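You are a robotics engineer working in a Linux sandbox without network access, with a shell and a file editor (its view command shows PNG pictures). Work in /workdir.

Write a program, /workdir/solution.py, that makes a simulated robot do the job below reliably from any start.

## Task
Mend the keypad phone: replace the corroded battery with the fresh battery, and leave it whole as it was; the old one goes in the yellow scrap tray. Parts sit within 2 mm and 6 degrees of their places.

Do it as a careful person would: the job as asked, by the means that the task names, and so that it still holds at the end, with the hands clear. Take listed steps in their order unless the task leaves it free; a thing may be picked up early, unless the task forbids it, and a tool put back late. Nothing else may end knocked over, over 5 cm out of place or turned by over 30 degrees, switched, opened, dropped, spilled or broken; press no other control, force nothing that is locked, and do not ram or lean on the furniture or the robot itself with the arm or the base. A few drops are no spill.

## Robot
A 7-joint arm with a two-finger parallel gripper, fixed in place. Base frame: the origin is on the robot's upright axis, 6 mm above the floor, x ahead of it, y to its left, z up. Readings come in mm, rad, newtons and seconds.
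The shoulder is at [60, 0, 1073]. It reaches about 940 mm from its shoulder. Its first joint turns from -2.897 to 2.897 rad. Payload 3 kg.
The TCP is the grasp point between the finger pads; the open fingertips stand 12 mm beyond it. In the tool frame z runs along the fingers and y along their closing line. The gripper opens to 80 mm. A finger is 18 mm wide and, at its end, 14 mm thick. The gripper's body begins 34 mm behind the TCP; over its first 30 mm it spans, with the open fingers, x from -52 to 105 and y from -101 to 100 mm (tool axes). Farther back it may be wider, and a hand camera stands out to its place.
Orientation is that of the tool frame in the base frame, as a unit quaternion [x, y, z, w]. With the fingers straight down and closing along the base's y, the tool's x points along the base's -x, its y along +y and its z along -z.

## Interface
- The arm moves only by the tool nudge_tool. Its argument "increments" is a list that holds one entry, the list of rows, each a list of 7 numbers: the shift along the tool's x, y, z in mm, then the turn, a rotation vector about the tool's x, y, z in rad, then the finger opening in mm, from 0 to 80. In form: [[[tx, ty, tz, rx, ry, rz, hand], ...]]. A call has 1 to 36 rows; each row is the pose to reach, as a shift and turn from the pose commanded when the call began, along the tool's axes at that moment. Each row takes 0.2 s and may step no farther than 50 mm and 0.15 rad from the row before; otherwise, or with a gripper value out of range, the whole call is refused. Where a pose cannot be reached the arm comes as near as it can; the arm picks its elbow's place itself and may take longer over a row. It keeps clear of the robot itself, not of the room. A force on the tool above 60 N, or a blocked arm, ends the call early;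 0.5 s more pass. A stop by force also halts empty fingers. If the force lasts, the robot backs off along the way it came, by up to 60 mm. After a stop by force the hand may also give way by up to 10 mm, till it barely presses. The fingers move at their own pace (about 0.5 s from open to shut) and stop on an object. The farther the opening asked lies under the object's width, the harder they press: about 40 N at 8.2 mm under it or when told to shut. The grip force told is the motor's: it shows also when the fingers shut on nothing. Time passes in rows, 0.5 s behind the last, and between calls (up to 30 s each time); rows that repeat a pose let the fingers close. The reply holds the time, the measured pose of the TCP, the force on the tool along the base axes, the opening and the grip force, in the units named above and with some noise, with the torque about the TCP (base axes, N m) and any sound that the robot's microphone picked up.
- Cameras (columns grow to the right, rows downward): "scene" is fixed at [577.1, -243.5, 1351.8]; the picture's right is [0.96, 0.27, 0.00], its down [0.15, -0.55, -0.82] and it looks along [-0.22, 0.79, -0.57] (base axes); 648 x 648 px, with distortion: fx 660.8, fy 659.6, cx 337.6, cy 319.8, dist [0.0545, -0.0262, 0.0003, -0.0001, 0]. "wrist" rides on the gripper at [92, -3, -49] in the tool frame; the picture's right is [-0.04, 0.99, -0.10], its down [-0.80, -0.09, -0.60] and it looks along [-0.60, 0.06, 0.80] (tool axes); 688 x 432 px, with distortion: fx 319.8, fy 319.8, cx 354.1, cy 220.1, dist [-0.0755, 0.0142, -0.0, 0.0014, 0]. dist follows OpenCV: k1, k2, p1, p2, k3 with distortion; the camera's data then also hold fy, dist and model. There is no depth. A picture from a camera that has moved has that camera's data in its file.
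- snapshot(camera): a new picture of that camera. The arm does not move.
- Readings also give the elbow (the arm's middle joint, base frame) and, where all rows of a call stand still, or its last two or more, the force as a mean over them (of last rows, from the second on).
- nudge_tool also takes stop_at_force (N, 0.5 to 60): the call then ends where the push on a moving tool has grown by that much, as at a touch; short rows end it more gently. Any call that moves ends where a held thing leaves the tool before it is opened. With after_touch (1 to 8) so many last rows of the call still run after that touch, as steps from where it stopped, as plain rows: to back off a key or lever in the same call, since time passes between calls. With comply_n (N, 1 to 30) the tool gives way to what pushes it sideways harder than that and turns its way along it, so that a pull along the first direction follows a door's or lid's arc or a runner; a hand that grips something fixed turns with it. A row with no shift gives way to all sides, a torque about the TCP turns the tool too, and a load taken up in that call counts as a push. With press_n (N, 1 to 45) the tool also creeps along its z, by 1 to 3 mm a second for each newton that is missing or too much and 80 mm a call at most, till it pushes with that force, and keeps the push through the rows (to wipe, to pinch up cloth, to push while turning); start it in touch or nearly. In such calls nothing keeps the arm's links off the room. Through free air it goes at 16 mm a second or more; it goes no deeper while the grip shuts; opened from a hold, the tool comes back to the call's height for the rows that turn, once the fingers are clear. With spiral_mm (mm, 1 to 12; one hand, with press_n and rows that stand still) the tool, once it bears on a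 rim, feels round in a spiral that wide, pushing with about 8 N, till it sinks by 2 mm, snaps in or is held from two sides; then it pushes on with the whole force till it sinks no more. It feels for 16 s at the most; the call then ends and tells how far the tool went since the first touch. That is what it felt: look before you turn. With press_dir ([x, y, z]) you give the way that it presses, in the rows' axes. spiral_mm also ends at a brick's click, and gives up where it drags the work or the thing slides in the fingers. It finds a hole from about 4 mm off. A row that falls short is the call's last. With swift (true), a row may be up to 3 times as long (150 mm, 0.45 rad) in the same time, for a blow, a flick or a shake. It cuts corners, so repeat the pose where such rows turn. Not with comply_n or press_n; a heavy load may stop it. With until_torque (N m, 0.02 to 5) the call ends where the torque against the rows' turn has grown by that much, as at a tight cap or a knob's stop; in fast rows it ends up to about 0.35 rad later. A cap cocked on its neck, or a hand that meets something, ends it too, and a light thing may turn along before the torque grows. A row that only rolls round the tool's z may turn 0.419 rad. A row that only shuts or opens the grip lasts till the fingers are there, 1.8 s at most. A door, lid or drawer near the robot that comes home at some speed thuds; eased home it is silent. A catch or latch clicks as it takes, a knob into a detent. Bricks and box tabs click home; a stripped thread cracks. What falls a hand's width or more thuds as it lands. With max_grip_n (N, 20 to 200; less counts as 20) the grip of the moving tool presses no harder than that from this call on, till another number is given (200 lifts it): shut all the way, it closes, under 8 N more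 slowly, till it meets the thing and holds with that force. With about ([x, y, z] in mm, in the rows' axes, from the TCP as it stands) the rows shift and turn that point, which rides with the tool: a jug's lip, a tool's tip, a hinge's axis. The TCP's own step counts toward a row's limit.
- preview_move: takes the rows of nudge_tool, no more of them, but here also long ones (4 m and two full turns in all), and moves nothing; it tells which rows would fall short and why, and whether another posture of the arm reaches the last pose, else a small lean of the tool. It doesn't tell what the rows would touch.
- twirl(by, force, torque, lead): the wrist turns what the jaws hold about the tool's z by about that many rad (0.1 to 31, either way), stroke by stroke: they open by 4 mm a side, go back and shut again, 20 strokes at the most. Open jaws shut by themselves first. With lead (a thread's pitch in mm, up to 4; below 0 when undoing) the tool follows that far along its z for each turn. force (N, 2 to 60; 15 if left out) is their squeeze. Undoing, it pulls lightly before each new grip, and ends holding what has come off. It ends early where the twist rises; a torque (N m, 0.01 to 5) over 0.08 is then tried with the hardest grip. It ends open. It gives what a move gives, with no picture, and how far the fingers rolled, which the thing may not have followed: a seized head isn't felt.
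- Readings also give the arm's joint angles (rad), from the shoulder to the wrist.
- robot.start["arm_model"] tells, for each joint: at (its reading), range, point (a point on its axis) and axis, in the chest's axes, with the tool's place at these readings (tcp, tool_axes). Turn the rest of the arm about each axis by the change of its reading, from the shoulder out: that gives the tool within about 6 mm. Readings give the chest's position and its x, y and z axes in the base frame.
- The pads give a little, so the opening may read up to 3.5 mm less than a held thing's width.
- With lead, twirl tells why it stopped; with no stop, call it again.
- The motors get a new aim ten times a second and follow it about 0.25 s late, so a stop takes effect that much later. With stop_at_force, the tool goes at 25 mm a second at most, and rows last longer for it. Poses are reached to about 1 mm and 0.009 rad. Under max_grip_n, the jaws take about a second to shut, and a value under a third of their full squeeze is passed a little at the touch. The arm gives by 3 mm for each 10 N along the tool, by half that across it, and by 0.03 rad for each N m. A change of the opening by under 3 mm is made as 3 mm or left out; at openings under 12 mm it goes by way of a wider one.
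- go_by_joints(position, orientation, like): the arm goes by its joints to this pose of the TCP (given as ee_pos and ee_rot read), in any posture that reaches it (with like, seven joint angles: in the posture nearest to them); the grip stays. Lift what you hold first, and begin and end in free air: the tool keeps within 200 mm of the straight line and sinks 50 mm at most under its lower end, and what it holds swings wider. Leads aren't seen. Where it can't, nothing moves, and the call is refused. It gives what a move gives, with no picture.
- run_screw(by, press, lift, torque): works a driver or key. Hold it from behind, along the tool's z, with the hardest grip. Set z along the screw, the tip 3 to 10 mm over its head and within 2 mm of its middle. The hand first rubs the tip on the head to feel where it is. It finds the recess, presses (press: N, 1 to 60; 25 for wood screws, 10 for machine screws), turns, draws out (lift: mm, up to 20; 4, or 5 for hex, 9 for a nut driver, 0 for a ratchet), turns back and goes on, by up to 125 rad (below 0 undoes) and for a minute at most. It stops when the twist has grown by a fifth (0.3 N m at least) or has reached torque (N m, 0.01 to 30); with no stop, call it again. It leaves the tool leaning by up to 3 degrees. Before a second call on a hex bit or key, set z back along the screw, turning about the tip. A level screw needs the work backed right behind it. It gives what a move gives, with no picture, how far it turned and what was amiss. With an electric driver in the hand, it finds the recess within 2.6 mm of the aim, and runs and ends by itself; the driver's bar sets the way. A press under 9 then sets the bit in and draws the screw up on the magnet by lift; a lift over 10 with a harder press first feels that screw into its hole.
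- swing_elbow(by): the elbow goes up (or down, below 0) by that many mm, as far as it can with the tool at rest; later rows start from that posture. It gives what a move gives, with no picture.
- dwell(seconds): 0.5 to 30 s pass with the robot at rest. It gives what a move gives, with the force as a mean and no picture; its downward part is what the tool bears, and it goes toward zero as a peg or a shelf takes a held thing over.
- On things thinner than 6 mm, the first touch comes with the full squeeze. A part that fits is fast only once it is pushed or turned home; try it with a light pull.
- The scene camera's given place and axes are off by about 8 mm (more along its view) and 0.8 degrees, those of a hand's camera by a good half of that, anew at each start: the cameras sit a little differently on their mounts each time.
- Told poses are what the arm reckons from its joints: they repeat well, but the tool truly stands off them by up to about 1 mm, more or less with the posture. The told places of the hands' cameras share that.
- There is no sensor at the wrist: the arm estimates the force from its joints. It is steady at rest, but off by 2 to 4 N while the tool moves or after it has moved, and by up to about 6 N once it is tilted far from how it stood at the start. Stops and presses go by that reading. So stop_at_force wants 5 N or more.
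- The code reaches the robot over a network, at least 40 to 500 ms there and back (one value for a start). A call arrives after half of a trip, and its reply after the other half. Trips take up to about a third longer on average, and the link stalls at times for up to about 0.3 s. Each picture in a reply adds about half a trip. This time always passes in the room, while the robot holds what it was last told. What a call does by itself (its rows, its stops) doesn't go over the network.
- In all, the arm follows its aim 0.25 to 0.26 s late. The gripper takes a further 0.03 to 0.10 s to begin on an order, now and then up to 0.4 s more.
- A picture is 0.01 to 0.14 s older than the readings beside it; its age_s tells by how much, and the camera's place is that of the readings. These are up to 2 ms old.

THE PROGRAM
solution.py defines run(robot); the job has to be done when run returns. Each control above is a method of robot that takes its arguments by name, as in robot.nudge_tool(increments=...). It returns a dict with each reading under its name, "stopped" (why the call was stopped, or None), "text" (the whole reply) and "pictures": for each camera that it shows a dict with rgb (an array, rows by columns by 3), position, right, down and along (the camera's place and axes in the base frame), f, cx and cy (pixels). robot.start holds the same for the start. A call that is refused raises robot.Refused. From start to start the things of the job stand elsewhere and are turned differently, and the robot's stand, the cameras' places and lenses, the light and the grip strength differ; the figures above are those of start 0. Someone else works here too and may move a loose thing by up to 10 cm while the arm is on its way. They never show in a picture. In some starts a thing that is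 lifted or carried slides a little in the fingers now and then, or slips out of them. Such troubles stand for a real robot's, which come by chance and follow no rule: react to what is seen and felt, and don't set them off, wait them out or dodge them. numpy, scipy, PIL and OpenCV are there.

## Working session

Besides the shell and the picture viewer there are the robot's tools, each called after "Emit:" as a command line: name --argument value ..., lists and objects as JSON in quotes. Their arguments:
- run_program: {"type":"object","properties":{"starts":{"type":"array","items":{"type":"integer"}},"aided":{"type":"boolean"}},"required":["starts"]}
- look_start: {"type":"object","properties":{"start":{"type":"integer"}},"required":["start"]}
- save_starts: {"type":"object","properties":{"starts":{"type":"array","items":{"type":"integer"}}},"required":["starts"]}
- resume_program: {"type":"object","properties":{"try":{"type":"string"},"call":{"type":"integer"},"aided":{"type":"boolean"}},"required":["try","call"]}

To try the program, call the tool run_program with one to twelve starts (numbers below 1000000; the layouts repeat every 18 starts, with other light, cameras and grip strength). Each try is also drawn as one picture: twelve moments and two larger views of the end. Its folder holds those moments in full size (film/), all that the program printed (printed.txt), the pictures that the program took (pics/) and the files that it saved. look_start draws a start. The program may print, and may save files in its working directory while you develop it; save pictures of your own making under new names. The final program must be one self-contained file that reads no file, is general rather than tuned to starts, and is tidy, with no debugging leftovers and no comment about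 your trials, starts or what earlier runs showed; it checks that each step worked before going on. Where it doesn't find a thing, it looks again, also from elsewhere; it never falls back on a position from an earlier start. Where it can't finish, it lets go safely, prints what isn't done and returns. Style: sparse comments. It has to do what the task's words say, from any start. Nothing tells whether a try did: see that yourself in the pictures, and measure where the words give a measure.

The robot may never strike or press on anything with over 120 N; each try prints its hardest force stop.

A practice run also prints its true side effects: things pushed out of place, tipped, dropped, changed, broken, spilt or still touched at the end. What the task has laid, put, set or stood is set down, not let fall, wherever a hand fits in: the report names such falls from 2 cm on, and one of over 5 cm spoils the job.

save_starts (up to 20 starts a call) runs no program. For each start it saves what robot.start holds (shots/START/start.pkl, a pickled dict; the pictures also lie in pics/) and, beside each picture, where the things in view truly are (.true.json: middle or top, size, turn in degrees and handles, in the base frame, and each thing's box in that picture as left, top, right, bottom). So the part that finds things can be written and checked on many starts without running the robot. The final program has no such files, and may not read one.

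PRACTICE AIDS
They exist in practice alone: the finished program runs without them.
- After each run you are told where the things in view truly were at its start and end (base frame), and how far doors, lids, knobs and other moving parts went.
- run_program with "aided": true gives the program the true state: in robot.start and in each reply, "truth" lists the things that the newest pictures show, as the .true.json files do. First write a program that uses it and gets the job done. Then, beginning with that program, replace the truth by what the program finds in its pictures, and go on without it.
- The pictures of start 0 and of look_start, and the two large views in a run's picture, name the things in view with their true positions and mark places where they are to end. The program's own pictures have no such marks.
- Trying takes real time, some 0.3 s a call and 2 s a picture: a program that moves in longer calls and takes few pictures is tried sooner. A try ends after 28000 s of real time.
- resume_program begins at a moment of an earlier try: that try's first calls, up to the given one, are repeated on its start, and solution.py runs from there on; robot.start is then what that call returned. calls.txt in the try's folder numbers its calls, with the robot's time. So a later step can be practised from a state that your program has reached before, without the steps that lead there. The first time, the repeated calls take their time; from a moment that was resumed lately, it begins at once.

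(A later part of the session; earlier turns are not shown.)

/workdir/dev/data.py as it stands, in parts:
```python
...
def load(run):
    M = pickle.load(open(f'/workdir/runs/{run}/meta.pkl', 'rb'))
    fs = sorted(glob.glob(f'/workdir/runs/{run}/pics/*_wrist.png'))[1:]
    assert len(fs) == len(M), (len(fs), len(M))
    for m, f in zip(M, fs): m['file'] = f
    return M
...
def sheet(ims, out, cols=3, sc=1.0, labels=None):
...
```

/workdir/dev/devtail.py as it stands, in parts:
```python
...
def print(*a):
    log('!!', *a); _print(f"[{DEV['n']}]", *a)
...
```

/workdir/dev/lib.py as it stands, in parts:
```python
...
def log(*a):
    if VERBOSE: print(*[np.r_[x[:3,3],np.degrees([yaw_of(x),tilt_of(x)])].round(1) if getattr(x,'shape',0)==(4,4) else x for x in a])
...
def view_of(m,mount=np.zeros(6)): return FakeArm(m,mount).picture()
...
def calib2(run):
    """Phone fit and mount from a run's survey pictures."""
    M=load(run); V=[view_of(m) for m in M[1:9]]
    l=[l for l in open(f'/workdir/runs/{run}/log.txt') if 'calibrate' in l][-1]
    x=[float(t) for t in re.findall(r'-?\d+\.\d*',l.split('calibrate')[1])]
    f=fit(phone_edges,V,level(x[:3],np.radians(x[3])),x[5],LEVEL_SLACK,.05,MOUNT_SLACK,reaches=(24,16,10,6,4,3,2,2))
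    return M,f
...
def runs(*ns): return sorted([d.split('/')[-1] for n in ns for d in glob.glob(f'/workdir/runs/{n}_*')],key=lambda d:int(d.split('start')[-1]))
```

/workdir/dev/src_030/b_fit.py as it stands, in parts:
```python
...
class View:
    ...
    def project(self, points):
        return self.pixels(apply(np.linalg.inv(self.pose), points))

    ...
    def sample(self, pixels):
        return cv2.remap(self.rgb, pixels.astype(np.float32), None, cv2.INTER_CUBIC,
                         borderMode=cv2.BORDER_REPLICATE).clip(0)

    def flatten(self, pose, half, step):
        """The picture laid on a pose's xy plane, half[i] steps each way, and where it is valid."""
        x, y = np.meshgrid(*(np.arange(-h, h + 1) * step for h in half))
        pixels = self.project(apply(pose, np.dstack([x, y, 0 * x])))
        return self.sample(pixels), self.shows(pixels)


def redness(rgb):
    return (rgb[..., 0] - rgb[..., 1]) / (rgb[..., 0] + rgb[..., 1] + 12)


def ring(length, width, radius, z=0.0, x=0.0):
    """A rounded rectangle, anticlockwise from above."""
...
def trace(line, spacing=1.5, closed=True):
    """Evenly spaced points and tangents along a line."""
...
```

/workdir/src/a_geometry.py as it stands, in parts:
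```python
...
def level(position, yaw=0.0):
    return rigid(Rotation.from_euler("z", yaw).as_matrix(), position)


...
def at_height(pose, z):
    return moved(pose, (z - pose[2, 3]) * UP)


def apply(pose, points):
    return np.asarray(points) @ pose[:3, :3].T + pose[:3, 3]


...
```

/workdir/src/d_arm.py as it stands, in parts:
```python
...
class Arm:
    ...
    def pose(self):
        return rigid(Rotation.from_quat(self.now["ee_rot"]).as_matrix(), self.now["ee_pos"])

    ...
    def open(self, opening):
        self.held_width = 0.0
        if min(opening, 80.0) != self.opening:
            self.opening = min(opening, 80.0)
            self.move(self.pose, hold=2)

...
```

Emit:
run_program --starts '[41,42,43,44,45,47,48,49,50,51,52,53]'

```text
start 41: the program ran to its end; ended at 260 s after 191 calls; force stops 0; side effects: none; picture: runs/031_start41/film.png
truly, at the start (base frame, mm): fresh battery middle [393.0, 574.0, 760.0], turned -22.0 degrees; red keypad phone middle [275.0, 702.0, 767.0], turned -41.0 degrees; battery cover middle [264.0, 711.0, 770.0], turned -41.0 degrees; scrap top [55.0, 772.0, 747.0], turned -67.0 degrees; eye cup middle [504.0, 281.0, 751.0], turned 12.0 degrees; eye cup middle [567.0, 246.0, 751.0], turned -14.0 degrees; stop collar middle [673.0, 292.0, 750.0], turned 6.0 degrees; optical head middle [700.0, 410.0, 817.0], turned 19.0 degrees
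truly, at the end (base frame, mm): red keypad phone middle [275.0, 702.0, 767.0], turned -41.0 degrees; battery cover middle [264.0, 711.0, 770.0], turned -41.0 degrees; corroded battery middle [53.0, 773.0, 749.0], turned -40.0 degrees; scrap top [55.0, 772.0, 747.0], turned -67.0 degrees; battery rest middle [397.0, 577.0, 750.0], turned -26.0 degrees; yellow scrap tray middle [55.0, 772.0, 755.0], turned -67.0 degrees; leaflet middle [503.0, 821.0, 875.0], turned -54.0 degrees
[191] The phone is mended.
calls 191 pics 42 cpu 9

start 42: the program ran to its end; ended at 423 s after 304 calls; force stops 0; side effects: none; picture: runs/031_start42/film.png
truly, at the start (base frame, mm): fresh battery middle [38.0, 675.0, 750.0], turned -24.0 degrees; red keypad phone middle [276.0, 645.0, 757.0], turned -42.0 degrees; battery cover middle [265.0, 654.0, 761.0], turned -42.0 degrees; scrap top [421.0, 485.0, 737.0], turned -54.0 degrees; yellow scrap tray middle [421.0, 485.0, 746.0], turned -54.0 degrees; eye cup middle [503.0, 249.0, 742.0], turned -64.0 degrees; eye cup middle [550.0, 189.0, 742.0], turned -20.0 degrees; optical head middle [706.0, 337.0, 798.0], turned -4.0 degrees
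truly, at the end (base frame, mm): red keypad phone middle [276.0, 645.0, 757.0], turned -42.0 degrees; battery cover middle [265.0, 654.0, 761.0], turned -42.0 degrees; corroded battery middle [421.0, 486.0, 740.0], turned -50.0 degrees; scrap top [422.0, 485.0, 737.0], turned -54.0 degrees; yellow scrap tray middle [422.0, 485.0, 746.0], turned -54.0 degrees; battery rest middle [39.0, 680.0, 740.0], turned -40.0 degrees; leaflet middle [517.0, 840.0, 866.0], turned -37.0 degrees
[304] The phone is mended.
calls 304 pics 56 cpu 10

start 43: the program ran to its end; ended at 236 s after 188 calls; force stops 0; side effects: none; picture: runs/031_start43/film.png
truly, at the start (base frame, mm): fresh battery middle [600.0, 395.0, 763.0], turned 115.0 degrees; red keypad phone middle [470.0, 558.0, 772.0], turned -51.0 degrees; battery cover middle [461.0, 570.0, 776.0], turned -51.0 degrees; scrap top [306.0, 671.0, 750.0], turned 131.0 degrees
truly, at the end (base frame, mm): red keypad phone middle [470.0, 558.0, 772.0], turned -51.0 degrees; battery cover middle [461.0, 570.0, 776.0], turned -50.0 degrees; corroded battery middle [304.0, 673.0, 753.0], turned -50.0 degrees; scrap top [306.0, 671.0, 750.0], turned 131.0 degrees; yellow scrap tray middle [306.0, 671.0, 759.0], turned 131.0 degrees; battery rest middle [602.0, 391.0, 753.0], turned 110.0 degrees; leaflet middle [721.0, 621.0, 879.0], turned -52.0 degrees
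[188] The phone is mended.
calls 188 pics 42 cpu 9

start 44: the program ran to its end; ended at 301 s after 214 calls; force stops 0; side effects: none; picture: runs/031_start44/film.png
truly, at the start (base frame, mm): fresh battery middle [454.0, 589.0, 761.0], turned 145.0 degrees; red keypad phone middle [285.0, 712.0, 768.0], turned -38.0 degrees; battery cover middle [274.0, 721.0, 771.0], turned -38.0 degrees; scrap top [96.0, 742.0, 748.0], turned -14.0 degrees
truly, at the end (base frame, mm): red keypad phone middle [285.0, 712.0, 768.0], turned -38.0 degrees; battery cover middle [274.0, 721.0, 771.0], turned -38.0 degrees; corroded battery middle [94.0, 743.0, 750.0], turned -40.0 degrees; scrap top [96.0, 742.0, 748.0], turned -14.0 degrees; yellow scrap tray middle [96.0, 742.0, 757.0], turned -14.0 degrees; leaflet middle [462.0, 865.0, 876.0], turned -49.0 degrees; battery rest middle [455.0, 584.0, 751.0], turned -50.0 degrees
[214] The phone is mended.
calls 214 pics 43 cpu 9

start 45: the program ran to its end; ended at 340 s after 193 calls; force stops 0; side effects: none; picture: runs/031_start45/film.png
truly, at the start (base frame, mm): fresh battery middle [41.0, 552.0, 754.0], turned 107.0 degrees; red keypad phone middle [270.0, 558.0, 762.0], turned -40.0 degrees; battery cover middle [258.0, 568.0, 765.0], turned -40.0 degrees; scrap top [432.0, 403.0, 741.0], turned -44.0 degrees; yellow scrap tray middle [432.0, 403.0, 750.0], turned -44.0 degrees; eye cup middle [481.0, 236.0, 745.0], turned -29.0 degrees; leaflet middle [394.0, 668.0, 870.0], turned -42.0 degrees; optical head middle [678.0, 290.0, 810.0], turned -45.0 degrees; eye cup middle [573.0, 191.0, 745.0], turned -43.0 degrees
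truly, at the end (base frame, mm): red keypad phone middle [270.0, 558.0, 762.0], turned -40.0 degrees; battery cover middle [258.0, 568.0, 765.0], turned -40.0 degrees; corroded battery middle [431.0, 404.0, 744.0], turned -100.0 degrees; scrap top [432.0, 403.0, 741.0], turned -44.0 degrees; leaflet middle [394.0, 668.0, 870.0], turned -42.0 degrees; battery rest middle [39.0, 557.0, 744.0], turned -58.0 degrees; yellow scrap tray middle [432.0, 403.0, 750.0], turned -44.0 degrees; eye cup middle [481.0, 236.0, 745.0], turned -29.0 degrees
[193] The phone is mended.
calls 193 pics 46 cpu 10

start 47: the program ran to its end; ended at 285 s after 185 calls; force stops 0; side effects: none; picture: runs/031_start47/film.png
truly, at the start (base frame, mm): fresh battery middle [5.0, 716.0, 756.0], turned 167.0 degrees; red keypad phone middle [230.0, 684.0, 763.0], turned -39.0 degrees; battery cover middle [218.0, 694.0, 766.0], turned -39.0 degrees; scrap top [358.0, 568.0, 741.0], turned -30.0 degrees; yellow scrap tray middle [358.0, 568.0, 749.0], turned -30.0 degrees; eye cup middle [444.0, 348.0, 745.0], turned -52.0 degrees; eye cup middle [507.0, 264.0, 745.0], turned -23.0 degrees; optical head middle [591.0, 375.0, 808.0], turned -23.0 degrees
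truly, at the end (base frame, mm): red keypad phone middle [230.0, 684.0, 763.0], turned -39.0 degrees; battery cover middle [218.0, 694.0, 766.0], turned -39.0 degrees; corroded battery middle [356.0, 569.0, 744.0], turned -30.0 degrees; scrap top [358.0, 568.0, 741.0], turned -30.0 degrees; yellow scrap tray middle [358.0, 568.0, 749.0], turned -30.0 degrees; leaflet middle [424.0, 829.0, 869.0], turned -34.0 degrees; battery rest middle [9.0, 715.0, 745.0], turned -17.0 degrees; eye cup middle [444.0, 348.0, 745.0], turned -52.0 degrees
[185] The phone is mended.
calls 185 pics 42 cpu 9

start 48: the program ran to its end; ended at 247 s after 175 calls; force stops 0; side effects: none; picture: runs/031_start48/film.png
truly, at the start (base frame, mm): fresh battery middle [533.0, 409.0, 757.0], turned 120.0 degrees; red keypad phone middle [410.0, 541.0, 763.0], turned -46.0 degrees; battery cover middle [401.0, 551.0, 767.0], turned -46.0 degrees; scrap top [238.0, 647.0, 744.0], turned -47.0 degrees; yellow scrap tray middle [238.0, 647.0, 752.0], turned -47.0 degrees
truly, at the end (base frame, mm): red keypad phone middle [410.0, 541.0, 763.0], turned -46.0 degrees; battery cover middle [401.0, 551.0, 767.0], turned -46.0 degrees; corroded battery middle [236.0, 648.0, 746.0], turned -50.0 degrees; scrap top [238.0, 648.0, 744.0], turned -47.0 degrees; battery rest middle [531.0, 412.0, 747.0], turned -43.0 degrees; leaflet middle [620.0, 598.0, 873.0], turned -53.0 degrees; yellow scrap tray middle [238.0, 648.0, 752.0], turned -47.0 degrees
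[175] The phone is mended.
calls 175 pics 42 cpu 9

start 49: the program ran to its end; ended at 952 s after 515 calls; force stops 0; side effects: none; picture: runs/031_start49/film.png
truly, at the start (base frame, mm): fresh battery middle [192.0, 612.0, 758.0], turned 136.0 degrees; red keypad phone middle [380.0, 616.0, 765.0], turned -44.0 degrees; battery cover middle [370.0, 626.0, 769.0], turned -44.0 degrees; scrap top [513.0, 451.0, 744.0], turned -39.0 degrees; battery rest middle [188.0, 610.0, 748.0], turned -34.0 degrees; yellow scrap tray middle [513.0, 451.0, 753.0], turned -39.0 degrees
truly, at the end (base frame, mm): fresh battery middle [192.0, 612.0, 758.0], turned 136.0 degrees; red keypad phone middle [380.0, 616.0, 765.0], turned -44.0 degrees; battery cover middle [286.0, 540.0, 744.0], turned -44.0 degrees; corroded battery middle [400.0, 590.0, 775.0], turned -42.0 degrees; scrap top [513.0, 451.0, 744.0], turned -39.0 degrees; battery rest middle [188.0, 610.0, 748.0], turned -34.0 degrees; yellow scrap tray middle [513.0, 451.0, 753.0], turned -39.0 degrees; leaflet middle [642.0, 789.0, 873.0], turned -38.0 degrees
[66] Trouble: the part slipped out of the fingers.
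[108] Trouble: the corroded battery is nowhere to be seen.
[149] Trouble: the corroded battery is nowhere to be seen.
[188] Trouble: the corroded battery is nowhere to be seen.
[229] Trouble: the corroded battery is nowhere to be seen.
[268] Trouble: the corroded battery is nowhere to be seen.
[307] Trouble: the corroded battery is nowhere to be seen.
[348] Trouble: the corroded battery is nowhere to be seen.
[389] Trouble: the corroded battery is nowhere to be seen.
[430] Trouble: the corroded battery is nowhere to be seen.
[471] Trouble: the corroded battery is nowhere to be seen.
[512] Trouble: the corroded battery is nowhere to be seen.
[515] Not done: putting the corroded battery in the scrap tray, fitting the fresh battery, closing the phone.
calls 515 pics 236 cpu 243

start 50: the program ran to its end; ended at 563 s after 291 calls; force stops 0; side effects: none; picture: runs/031_start50/film.png
truly, at the start (base frame, mm): fresh battery middle [296.0, 745.0, 765.0], turned -73.0 degrees; red keypad phone middle [418.0, 579.0, 774.0], turned -52.0 degrees; battery cover middle [409.0, 591.0, 777.0], turned -52.0 degrees; scrap top [525.0, 422.0, 752.0], turned -65.0 degrees; eye cup middle [596.0, 220.0, 758.0], turned -78.0 degrees; yellow scrap tray middle [525.0, 422.0, 761.0], turned -65.0 degrees; eye cup middle [695.0, 127.0, 758.0], turned -107.0 degrees; optical head middle [762.0, 226.0, 824.0], turned -76.0 degrees; stop collar middle [713.0, 54.0, 755.0], turned -95.0 degrees
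truly, at the end (base frame, mm): fresh battery middle [411.0, 588.0, 776.0], turned -52.0 degrees; red keypad phone middle [418.0, 579.0, 774.0], turned -52.0 degrees; battery cover middle [519.0, 513.0, 752.0], turned 5.0 degrees; corroded battery middle [534.0, 422.0, 755.0], turned -46.0 degrees; scrap top [534.0, 421.0, 752.0], turned -71.0 degrees; leaflet middle [625.0, 665.0, 881.0], turned -51.0 degrees; yellow scrap tray middle [534.0, 421.0, 761.0], turned -71.0 degrees; battery rest middle [298.0, 741.0, 756.0], turned -73.0 degrees
[144] Trouble: the part slipped out of the fingers.
[159] Trouble: the cover lay awkwardly and had to be pushed aside.
[173] Trouble: the cover lay awkwardly and had to be pushed aside.
[187] Trouble: the cover lay awkwardly and had to be pushed aside.
[201] Trouble: the cover lay awkwardly and had to be pushed aside.
[215] Trouble: the cover lay awkwardly and had to be pushed aside.
[227] Trouble: a finger finds no room beside the cover.
[239] Trouble: a finger finds no room beside the cover.
[251] Trouble: a finger finds no room beside the cover.
[263] Trouble: a finger finds no room beside the cover.
[275] Trouble: a finger finds no room beside the cover.
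[287] Trouble: a finger finds no room beside the cover.
[291] Not done: closing the phone.
calls 291 pics 76 cpu 26

start 51: the program ran to its end; ended at 238 s after 180 calls; force stops 0; side effects: none; picture: runs/031_start51/film.png
truly, at the start (base frame, mm): fresh battery middle [259.0, 680.0, 757.0], turned 152.0 degrees; red keypad phone middle [406.0, 608.0, 765.0], turned -48.0 degrees; battery cover middle [396.0, 619.0, 768.0], turned -48.0 degrees; scrap top [533.0, 435.0, 744.0], turned -31.0 degrees
truly, at the end (base frame, mm): red keypad phone middle [406.0, 608.0, 765.0], turned -48.0 degrees; battery cover middle [396.0, 619.0, 768.0], turned -49.0 degrees; corroded battery middle [533.0, 437.0, 746.0], turned -60.0 degrees; scrap top [533.0, 435.0, 744.0], turned -31.0 degrees; battery rest middle [260.0, 682.0, 747.0], turned -55.0 degrees; leaflet middle [533.0, 806.0, 873.0], turned -30.0 degrees; yellow scrap tray middle [533.0, 435.0, 752.0], turned -31.0 degrees
[180] The phone is mended.
calls 180 pics 42 cpu 9

start 52: the program ran to its end; ended at 318 s after 222 calls; force stops 0; side effects: none; picture: runs/031_start52/film.png
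truly, at the start (base frame, mm): fresh battery middle [144.0, 732.0, 763.0], turned 148.0 degrees; red keypad phone middle [292.0, 761.0, 769.0], turned -41.0 degrees; battery cover middle [281.0, 770.0, 773.0], turned -41.0 degrees; scrap top [432.0, 633.0, 749.0], turned -36.0 degrees; battery rest middle [144.0, 728.0, 752.0], turned -47.0 degrees; yellow scrap tray middle [432.0, 633.0, 757.0], turned -36.0 degrees
truly, at the end (base frame, mm): red keypad phone middle [292.0, 761.0, 769.0], turned -41.0 degrees; battery cover middle [281.0, 770.0, 773.0], turned -41.0 degrees; corroded battery middle [431.0, 632.0, 751.0], turned -40.0 degrees; scrap top [432.0, 633.0, 749.0], turned -36.0 degrees; battery rest middle [144.0, 728.0, 752.0], turned -47.0 degrees; yellow scrap tray middle [432.0, 633.0, 757.0], turned -36.0 degrees; leaflet middle [417.0, 988.0, 877.0], turned -52.0 degrees
[222] The phone is mended.
calls 222 pics 46 cpu 11

start 53: the program ran to its end; ended at 286 s after 214 calls; force stops 0; side effects: none; picture: runs/031_start53/film.png
truly, at the start (base frame, mm): fresh battery middle [254.0, 744.0, 757.0], turned 133.0 degrees; red keypad phone middle [381.0, 610.0, 763.0], turned -40.0 degrees; battery cover middle [370.0, 619.0, 766.0], turned -40.0 degrees; scrap top [504.0, 475.0, 743.0], turned -45.0 degrees
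truly, at the end (base frame, mm): red keypad phone middle [381.0, 610.0, 763.0], turned -40.0 degrees; battery cover middle [370.0, 619.0, 766.0], turned -40.0 degrees; corroded battery middle [502.0, 476.0, 746.0], turned -50.0 degrees; scrap top [504.0, 475.0, 743.0], turned -45.0 degrees; yellow scrap tray middle [504.0, 475.0, 752.0], turned -45.0 degrees; battery rest middle [250.0, 746.0, 747.0], turned -53.0 degrees; leaflet middle [566.0, 745.0, 872.0], turned -25.0 degrees
[214] The phone is mended.
calls 214 pics 46 cpu 10
```

```bash
cd /workdir/runs && awk -F'[][/]' '$2>=55 && $2<=110' 031_start49/log.txt | cut -c1-170 | head -70; echo; grep -v 'cand\|match' 031_start50/log.txt | awk -F'[][/]' '$2>=135 && $2<=241' | cut -c1-170
```

```text
[55/p16]    descent False 0.05
[60/p16] grip 32.1 33.3 35.8
[61/p16]    pull [ 0.21  0.4  -2.23] [ 0.  -0.1  0.1] None
[62/p16]    pull [ 1.62 -0.99 -2.29] [-0.1  0.2  3.1] None
[64/p17]    head [-0.31 -0.01 -0.17  0.    0.    0.01] 0.98
[66/p17] !! Trouble: the part slipped out of the fingers.
[67/p17] == scrap_old_battery 98.0
[70/p18]    cand scrap tray 0.93 [510.  452.  756.7 140.    0. ]
[70/p18]    cand scrap tray 0.65 [492.7 468.5 756.7 -40.    0. ]
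[70/p18]    cand scrap tray 0.65 [529.2 437.8 756.7 140.    0. ]
[70/p18] located scrap tray [510.  452.  756.7 140.    0. ] 
[72/p19]    cand corroded battery 0.6 [400.  554.5 748.7  90.    0. ]
[72/p19]    cand corroded battery 0.59 [441.  598.9 748.7 160.    0. ]
[72/p19]    cand corroded battery 0.56 [360.9 493.5 748.7 -40.    0. ]
[72/p19]    match corroded battery 1 [396.  562.  735.5  89.   16.3] 0.42 0.25
[72/p19]    match corroded battery 1 [435.7 601.2 746.9 156.8   0. ] 0.36 0.31
[72/p19]    match corroded battery 1 [350.1 499.1 753.7 -40.5   5.2] 0.29 -0.5
[74/p20]    cand corroded battery 0.6 [261.8 714.4 772.7   0.    0. ]
[74/p20]    cand corroded battery 0.59 [261.4 734.1 748.7   0.    0. ]
[74/p20]    cand corroded battery 0.58 [136.4 654.  772.7 140.    0. ]
[76/p21]    cand corroded battery 0.63 [258.7 739.1 748.7   0.    0. ]
[76/p21]    cand corroded battery 0.57 [ 399.8  551.3  748.7 -160.     0. ]
[76/p21]    cand corroded battery 0.57 [ 223.6  608.5  748.7 -150.     0. ]
[76/p21]    match corroded battery 1 [258.7 739.1 748.7   0.    0. ] 0.0 0.63
[76/p21]    match corroded battery 1 [ 411.1  553.1  744.5 -146.7   15.7] 0.59 0.14
[76/p21]    match corroded battery 1 [ 218.2  601.1  747.1 -125.1    5.4] 0.62 0.0
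[78/p22]    cand corroded battery 0.62 [257.4 739.6 748.7   0.    0. ]
[78/p22]    cand corroded battery 0.6 [ 218.   614.6  760.7 -170.     0. ]
[78/p22]    cand corroded battery 0.58 [264.  675.9 748.7 100.    0. ]
[78/p22]    match corroded battery 1 [257.4 739.6 748.7   0.    0. ] 0.0 0.61
[78/p22]    match corroded battery 1 [ 212.6  610.9  751.7 -173.3    2.9] 0.28 0.37
[78/p22]    match corroded battery 1 [264.  675.9 748.7 100.    0. ] 0.0 0.57
[80/p23]    cand corroded battery 0.59 [258.3 738.3 748.7   0.    0. ]
[80/p23]    cand corroded battery 0.57 [260.  669.6 760.7 100.    0. ]
[80/p23]    cand corroded battery 0.56 [250.7 725.2 772.7  10.    0. ]
[82/p24]    cand corroded battery 0.61 [256.5 739.8 748.7   0.    0. ]
[82/p24]    cand corroded battery 0.61 [ 221.4  607.9  748.7 -160.     0. ]
[82/p24]    cand corroded battery 0.56 [213.3 622.5 772.7 180.    0. ]
[82/p24]    match corroded battery 1 [256.5 739.8 748.7   0.    0. ] 0.0 0.6
[82/p24]    match corroded battery 1 [ 218.6  603.9  741.2 -148.1   19.3] 0.34 0.35
[82/p24]    match corroded battery 1 [210.  616.6 764.  177.1  18.8] 0.32 0.39
[84/p25]    cand corroded battery 0.62 [366.2 584.4 760.7  40.    0. ]
[84/p25]    cand corroded battery 0.62 [255.2 731.1 760.7   0.    0. ]
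[84/p25]    cand corroded battery 0.58 [306.  751.  772.7 -20.    0. ]
[84/p25]    match corroded battery 1 [367.7 583.3 759.   28.3  17.2] 0.33 0.4
[84/p25]    match corroded battery 1 [255.2 731.1 760.7   0.    0. ] 0.0 0.61
[84/p25]    match corroded battery 1 [308.7 750.5 774.4 -12.8  29.5] 0.2 0.2
[86/p26]    cand corroded battery 0.6 [268.6 719.8 760.7   0.    0. ]
[86/p26]    cand corroded battery 0.59 [271.9 705.1 772.7   0.    0. ]
[86/p26]    cand corroded battery 0.56 [271.3 667.1 748.7 100.    0. ]
[88/p27]    cand corroded battery 0.62 [258.9 738.  748.7   0.    0. ]
[88/p27]    cand corroded battery 0.58 [265.2 674.6 748.7 100.    0. ]
[88/p27]    cand corroded battery 0.58 [ 84.6 742.7 748.7 150.    0. ]
[88/p27]    match corroded battery 1 [258.9 738.  748.7   0.    0. ] 0.0 0.61
[88/p27]    match corroded battery 1 [265.2 674.6 748.7 100.    0. ] 0.0 0.58
[88/p27]    match corroded battery 1 [ 83.7 745.6 753.2 136.5   0. ] 0.38 0.5
[90/p28]    cand corroded battery 0.62 [258.7 738.1 748.7   0.    0. ]
[90/p28]    cand corroded battery 0.58 [ 98.8 730.6 772.7 150.    0. ]
[90/p28]    cand corroded battery 0.58 [ 79.3 735.4 748.7 150.    0. ]
[90/p28]    match corroded battery 1 [258.7 738.1 748.7   0.    0. ] 0.0 0.61
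[90/p28]    match corroded battery 1 [ 96.6 735.7 775.2 136.4   0. ] 0.41 0.47
[90/p28]    match corroded battery 1 [ 79.1 744.6 754.5 145.6  11.9] 0.36 0.36
[92/p29]    cand corroded battery 0.59 [259.7 734.  748.7   0.    0. ]
[92/p29]    cand corroded battery 0.58 [264.3 667.8 748.7 100.    0. ]
[92/p29]    cand corroded battery 0.57 [255.6 708.3 772.7   0.    0. ]
[94/p30]    cand corroded battery 0.61 [256.8 739.4 748.7   0.    0. ]
[94/p30]    cand corroded battery 0.61 [ 217.4  614.   760.7 -170.     0. ]
[94/p30]    cand corroded battery 0.57 [263.6 675.7 748.7 100.    0. ]
[94/p30]    match corroded battery 1 [256.8 739.4 748.7   0.    0. ] 0.0 0.6
[94/p30]    match corroded battery 1 [ 214.6  610.6  757.7 -172.2   22.9] 0.36 0.48

[135/p35]    still there [ 0.23 -0.06 -0.29  0.02 -0.15  0.01] 1.0
[137/p35]    descent False 0.21
[142/p35] grip 46.4 47.4 33.8
[144/p35] !! Trouble: the part slipped out of the fingers.
[145/p35] == close_phone 242.7
[152/p38] located cover [362.7 559.7 766.5 -56.6  29.1] 
[152/p38]    off seat [ -4.98 -54.82 -13.87  28.92  -1.54  -4.65]
[152/p38] grasp cover [  0. -15.] inf -21.73 -9.52
[152/p38] slide cover 1.45 0.0 [148.08 -45.81   0.  ] [-59.49   0.     4.77   3.14  -0.     0.  ] 10.72
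[157/p38]    touch [0.25 0.07 0.57] None
[159/p38] !! Trouble: the cover lay awkwardly and had to be pushed aside.
[160/p38] == close_phone 276.4
[167/p41] located cover [412.5 507.1 766.6 -30.2  29.7] 
[167/p41]    off seat [ 67.13 -48.37 -13.71  29.23   5.24  21.02]
[167/p41] grasp cover [  0. -15.] inf 20.46 -10.41
[167/p41] slide cover 4.47 0.0 [ 33.44 -10.34   0.  ] [-59.49   0.     4.61   0.     3.14   0.  ] 10.72
[171/p41]    touch [ 0.06  0.46 -0.33] None
[173/p41] !! Trouble: the cover lay awkwardly and had to be pushed aside.
[174/p41] == close_phone 307.8
[181/p44] located cover [432.7 495.  766.6 -27.1  29.5] 
[181/p44]    off seat [ 89.14 -39.9  -13.71  28.92   6.05  24.02]
[181/p44] grasp cover [  0. -15.] inf 34.52 -10.0
[181/p44] slide cover 7.0 0.0 [ 33.44 -10.34   0.  ] [-59.49  -0.     4.62   0.     3.14   0.  ] 10.72
[185/p44]    touch [ 0.26 -0.1   0.17] None
[187/p44] !! Trouble: the cover lay awkwardly and had to be pushed aside.
[188/p44] == close_phone 343.9
[195/p47] located cover [459.9 496.2 762.4  -2.    9.5] 
[195/p47]    off seat [105.04 -17.81 -17.9    6.02   7.64  49.1 ]
[195/p47] grasp cover [180.   0.] 20.08 130.8 15.09
[195/p47] slide cover 9.64 0.0 [ 33.44 -10.34   0.  ] [-59.38   0.     8.8    2.22  -2.22  -0.  ] 10.72
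[199/p47]    touch [ 0.45 -0.27 -0.63] None
[201/p47] !! Trouble: the cover lay awkwardly and had to be pushed aside.
[202/p47] == close_phone 377.7
[209/p50] located cover [488.2 501.9 761.3  13.1   7.8] 
[209/p50]    off seat [118.04   7.92 -19.06   4.55   6.77  64.19]
[209/p50] grasp cover [180.   0.] 20.0 103.07 16.99
[209/p50] slide cover 6.04 0.0 [52.54 16.25  0.  ] [-59.43  -1.14  11.82   2.09  -2.09   0.26] 10.72
[213/p50]    touch [ 0.04 -0.21  0.12] None
[215/p50] !! Trouble: the cover lay awkwardly and had to be pushed aside.
[216/p50] == close_phone 410.1
[223/p53] located cover [519.4 512.6 755.9   5.3   0. ] 
[223/p53]    off seat [129.    39.04 -24.39   0.     0.    56.72]
[223/p53] grasp cover [180.   5.] 20.56 117.95 8.68
[225/p54]    still there [ 0.22 -0.04 -0.07  0.04 -0.06  0.02] 0.95
[227/p54]    descent True 21.69
[227/p54] !! Trouble: a finger finds no room beside the cover.
[228/p54] == close_phone 433.1
[235/p57] located cover [519.5 512.5 756.    5.2   0. ] 
[235/p57]    off seat [129.17  39.08 -24.37   0.     0.    56.65]
[235/p57] grasp cover [180.   5.] 23.56 117.94 8.7
[237/p58]    still there [ 0.15  0.32 -0.19  0.03 -0.09  0.06] 0.95
[239/p58]    descent True 21.67
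[239/p58] !! Trouble: a finger finds no room beside the cover.
[240/p58] == close_phone 454.0
```

```bash
cd /workdir/dev && python3 data.py 2 1 031_start49:14,19 031_start50:36,39,45,51; grep -E '^\[(6[3-7])\]' ../runs/031_start49/moves.txt | cut -c1-300;  grep -E '^\[(14[2-5])\]' ../runs/031_start50/moves.txt | cut -c1-300
```

```text
[63] t93.5 n3 [0.215, 0.074, -0.899, -0.0, 0.0, 0.0, 0.0] {} -> [372.6, 623.0, 781.7] F [0.22, -0.17, -0.18] w 32.1 g 36.1  
[65] t95.2 n3 [-0.632, 0.169, -10.353, -0.002, -0.006, -0.002, 0.0] {} -> [371.7, 623.4, 792.4] F [-1.9, 0.3, 0.0] w 32.1 g 36.1  
[66] t96.9 n11 [218.51, 28.124, -0.159, -0.001, 0.007, -0.06, 0.0] {} -> [425.7, 556.9, 791.7] F [-1.3, 0.7, 0.3] w 3.9 g 0.0  stopped in row 4: the held thing left the tool; the commanded pose is now the measured one
[67] t98.0 n2 [0.0, -0.001, -0.396, -0.0, -0.0, 0.0, 0.0] {} -> [425.7, 557.1, 791.7] F [-1.1, 0.3, 0.6] w 0.0 g 36.5  
[142] t237.0 n4 [0.0, -0.0, 0.0, -0.0, 0.0, 0.0, 0.0] {'max_grip_n': 40} -> [313.5, 514.6, 762.1] F [-0.9, -0.2, -0.98] w 46.4 g 33.8  
[143] t239.2 n6 [-0.296, -0.151, -38.223, 0.003, 0.001, 0.003, 0.0] {} -> [312.9, 515.0, 800.4] F [0.0, 0.8, -1.0] w 46.4 g 34.1  
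[144] t241.4 n7 [1.87, -121.387, -0.294, 0.0, -0.0, 0.004, 0.0] {} -> [409.3, 589.2, 801.2] F [-0.5, -0.2, -1.8] w 0.0 g 24.3  stopped in row 6: the held thing left the tool; the commanded pose is now the measured one
[145] t242.7 n2 [0.0, -0.0, 0.0, -0.0, 0.0, -0.0, 0.0] {} -> [409.2, 589.1, 801.2] F [-0.41, -0.04, -1.61] w 0.0 g 24.3  
```

View /workdir/pics/m.png

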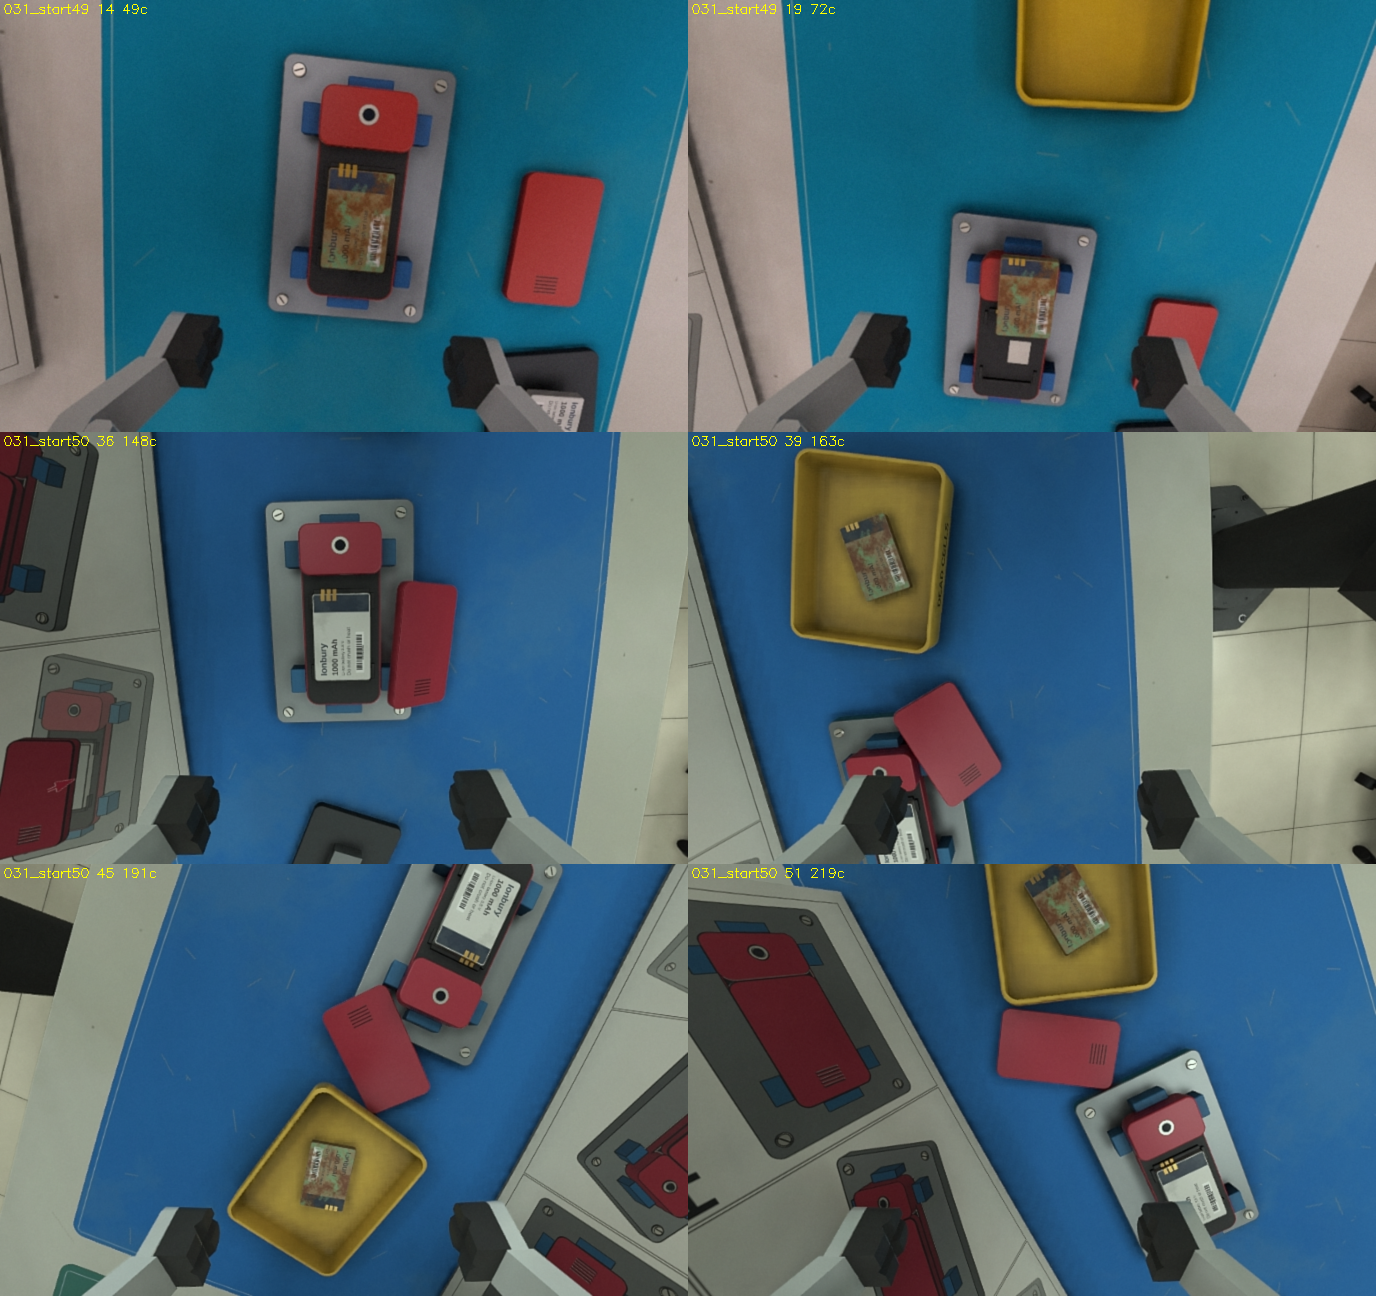

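```bash
cd /workdir/dev && cat > z8.py <<'E'
from lib import *
import lib,data
lib.VERBOSE=False
ims=[]
for run in ['031_start50','031_start48']:
    M,f=calib2(run); V=[view_of(m,f.mount) for m in M[1:9]]
    for k,h in ((6,22),):
        fr=at_height(f.pose,f.pose[2,3]-(31-h)*f.scale)
        rgb,_=V[k].flatten(fr,(360,240),0.25*f.scale)
        im=np.ascontiguousarray(rgb.clip(0,255).astype(np.uint8)[::-1])
        for x in range(-80,81,10):
            for y in range(-50,51,10): cv2.circle(im,(360+4*x,240-4*y),2 if x%50==0 and y%50==0 else 1,(255,255,0),-1)
        ims.append(im)
    print(f.scale)
data.sheet(ims,'/workdir/pics/m.png',2,1.0)
E
python3 z8.py
```

```text
1.02636767198771
0.9667995820640067
```

View /workdir/pics/m.png

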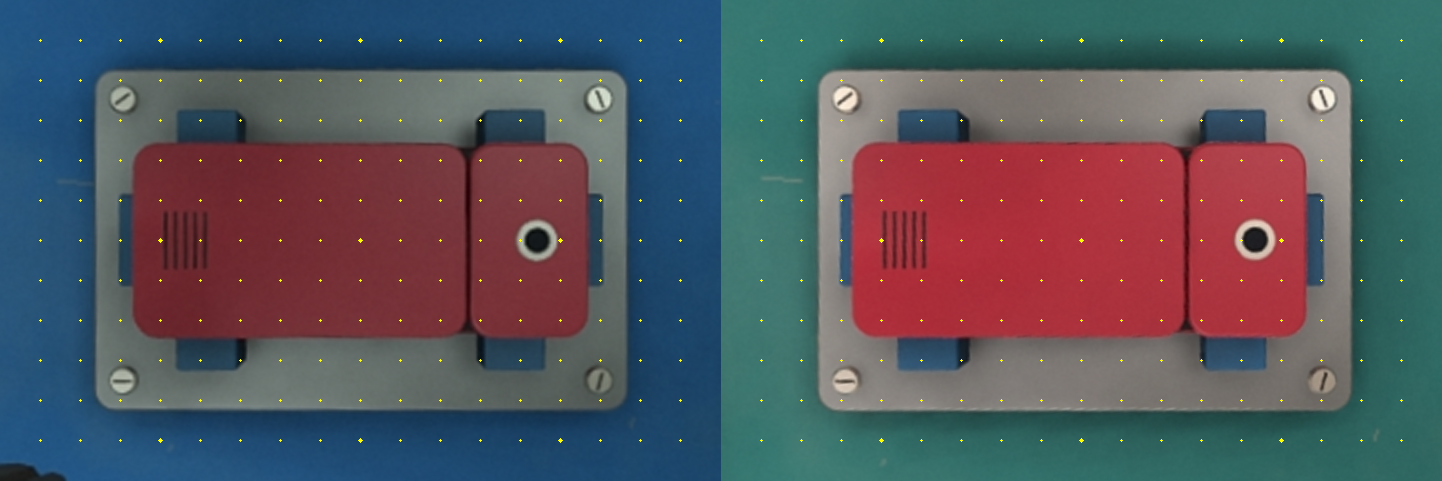

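```bash
cd /workdir/dev && cat > z9.py <<'E'
from lib import *
import lib,data
lib.VERBOSE=False
seen={}
for run in runs('020','021','022','023','024','031'):
    seen[run.split('start')[1]]=run
out=[]
for s,run in seen.items():
    try: M=load(run)
    except Exception: continue
    l=[l for l in open(f'/workdir/runs/{run}/log.txt') if 'calibrate' in l][-1]
    x=[float(t) for t in re.findall(r'-?\d+\.\d*',l.split('calibrate')[1])]
    ph=level(x[:3],np.radians(x[3])); v=view_of(M[1])
    px=v.project(apply(ph,trace(ring(180,130,10,-31),4)[0]))[None]
    c=np.median(v.sample(px)[0],0)
    px=v.project(apply(ph,trace(ring(30,20,5,0),2)[0]))[None]
    p=np.median(v.sample(px)[0],0)
    r,g,b=c; m=max(g,b)
    out.append((round((b-r)/(b+r+12),2),round((m-r)/(m+r+12),2),s,c.round().tolist(),p.round().tolist(),round(float(redness(p)),2),round((p[1]-p[2])/(p[0]-p[2]),2)))
print(len(out))
for o in sorted(out)[:6]: print(*o)
print()
for o in sorted(out,key=lambda o:o[5])[:4]: print(*o)
print()
for o in sorted(out,key=lambda o:-o[6])[:4]: print(*o)
E
python3 z9.py
```

```text
51
0.32 0.35 48 [59.0, 128.0, 121.0] [197.0, 59.0, 72.0] 0.51 -0.1
0.35 0.35 23 [45.0, 94.0, 101.0] [184.0, 54.0, 54.0] 0.52 0.0
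0.36 0.36 27 [49.0, 107.0, 109.0] [132.0, 40.0, 37.0] 0.5 0.03
0.39 0.39 33 [53.0, 121.0, 127.0] [189.0, 82.0, 43.0] 0.38 0.26
0.4 0.4 45 [59.0, 143.0, 144.0] [205.0, 67.0, 91.0] 0.49 -0.21
0.41 0.41 18 [38.0, 86.0, 98.0] [125.0, 47.0, 33.0] 0.42 0.16

0.67 0.67 35 [22.0, 99.0, 139.0] [121.0, 60.0, 44.0] 0.31 0.21
0.55 0.55 30 [34.0, 97.0, 133.0] [130.0, 63.0, 40.0] 0.33 0.25
0.5 0.5 42 [38.0, 105.0, 124.0] [166.0, 74.0, 43.0] 0.36 0.25
0.48 0.48 9 [48.0, 102.0, 151.0] [133.0, 57.0, 43.0] 0.38 0.15

0.39 0.39 33 [53.0, 121.0, 127.0] [189.0, 82.0, 43.0] 0.38 0.26
0.55 0.55 30 [34.0, 97.0, 133.0] [130.0, 63.0, 40.0] 0.33 0.25
0.5 0.5 42 [38.0, 105.0, 124.0] [166.0, 74.0, 43.0] 0.36 0.25
0.53 0.53 20 [35.0, 115.0, 130.0] [143.0, 58.0, 31.0] 0.4 0.24
```

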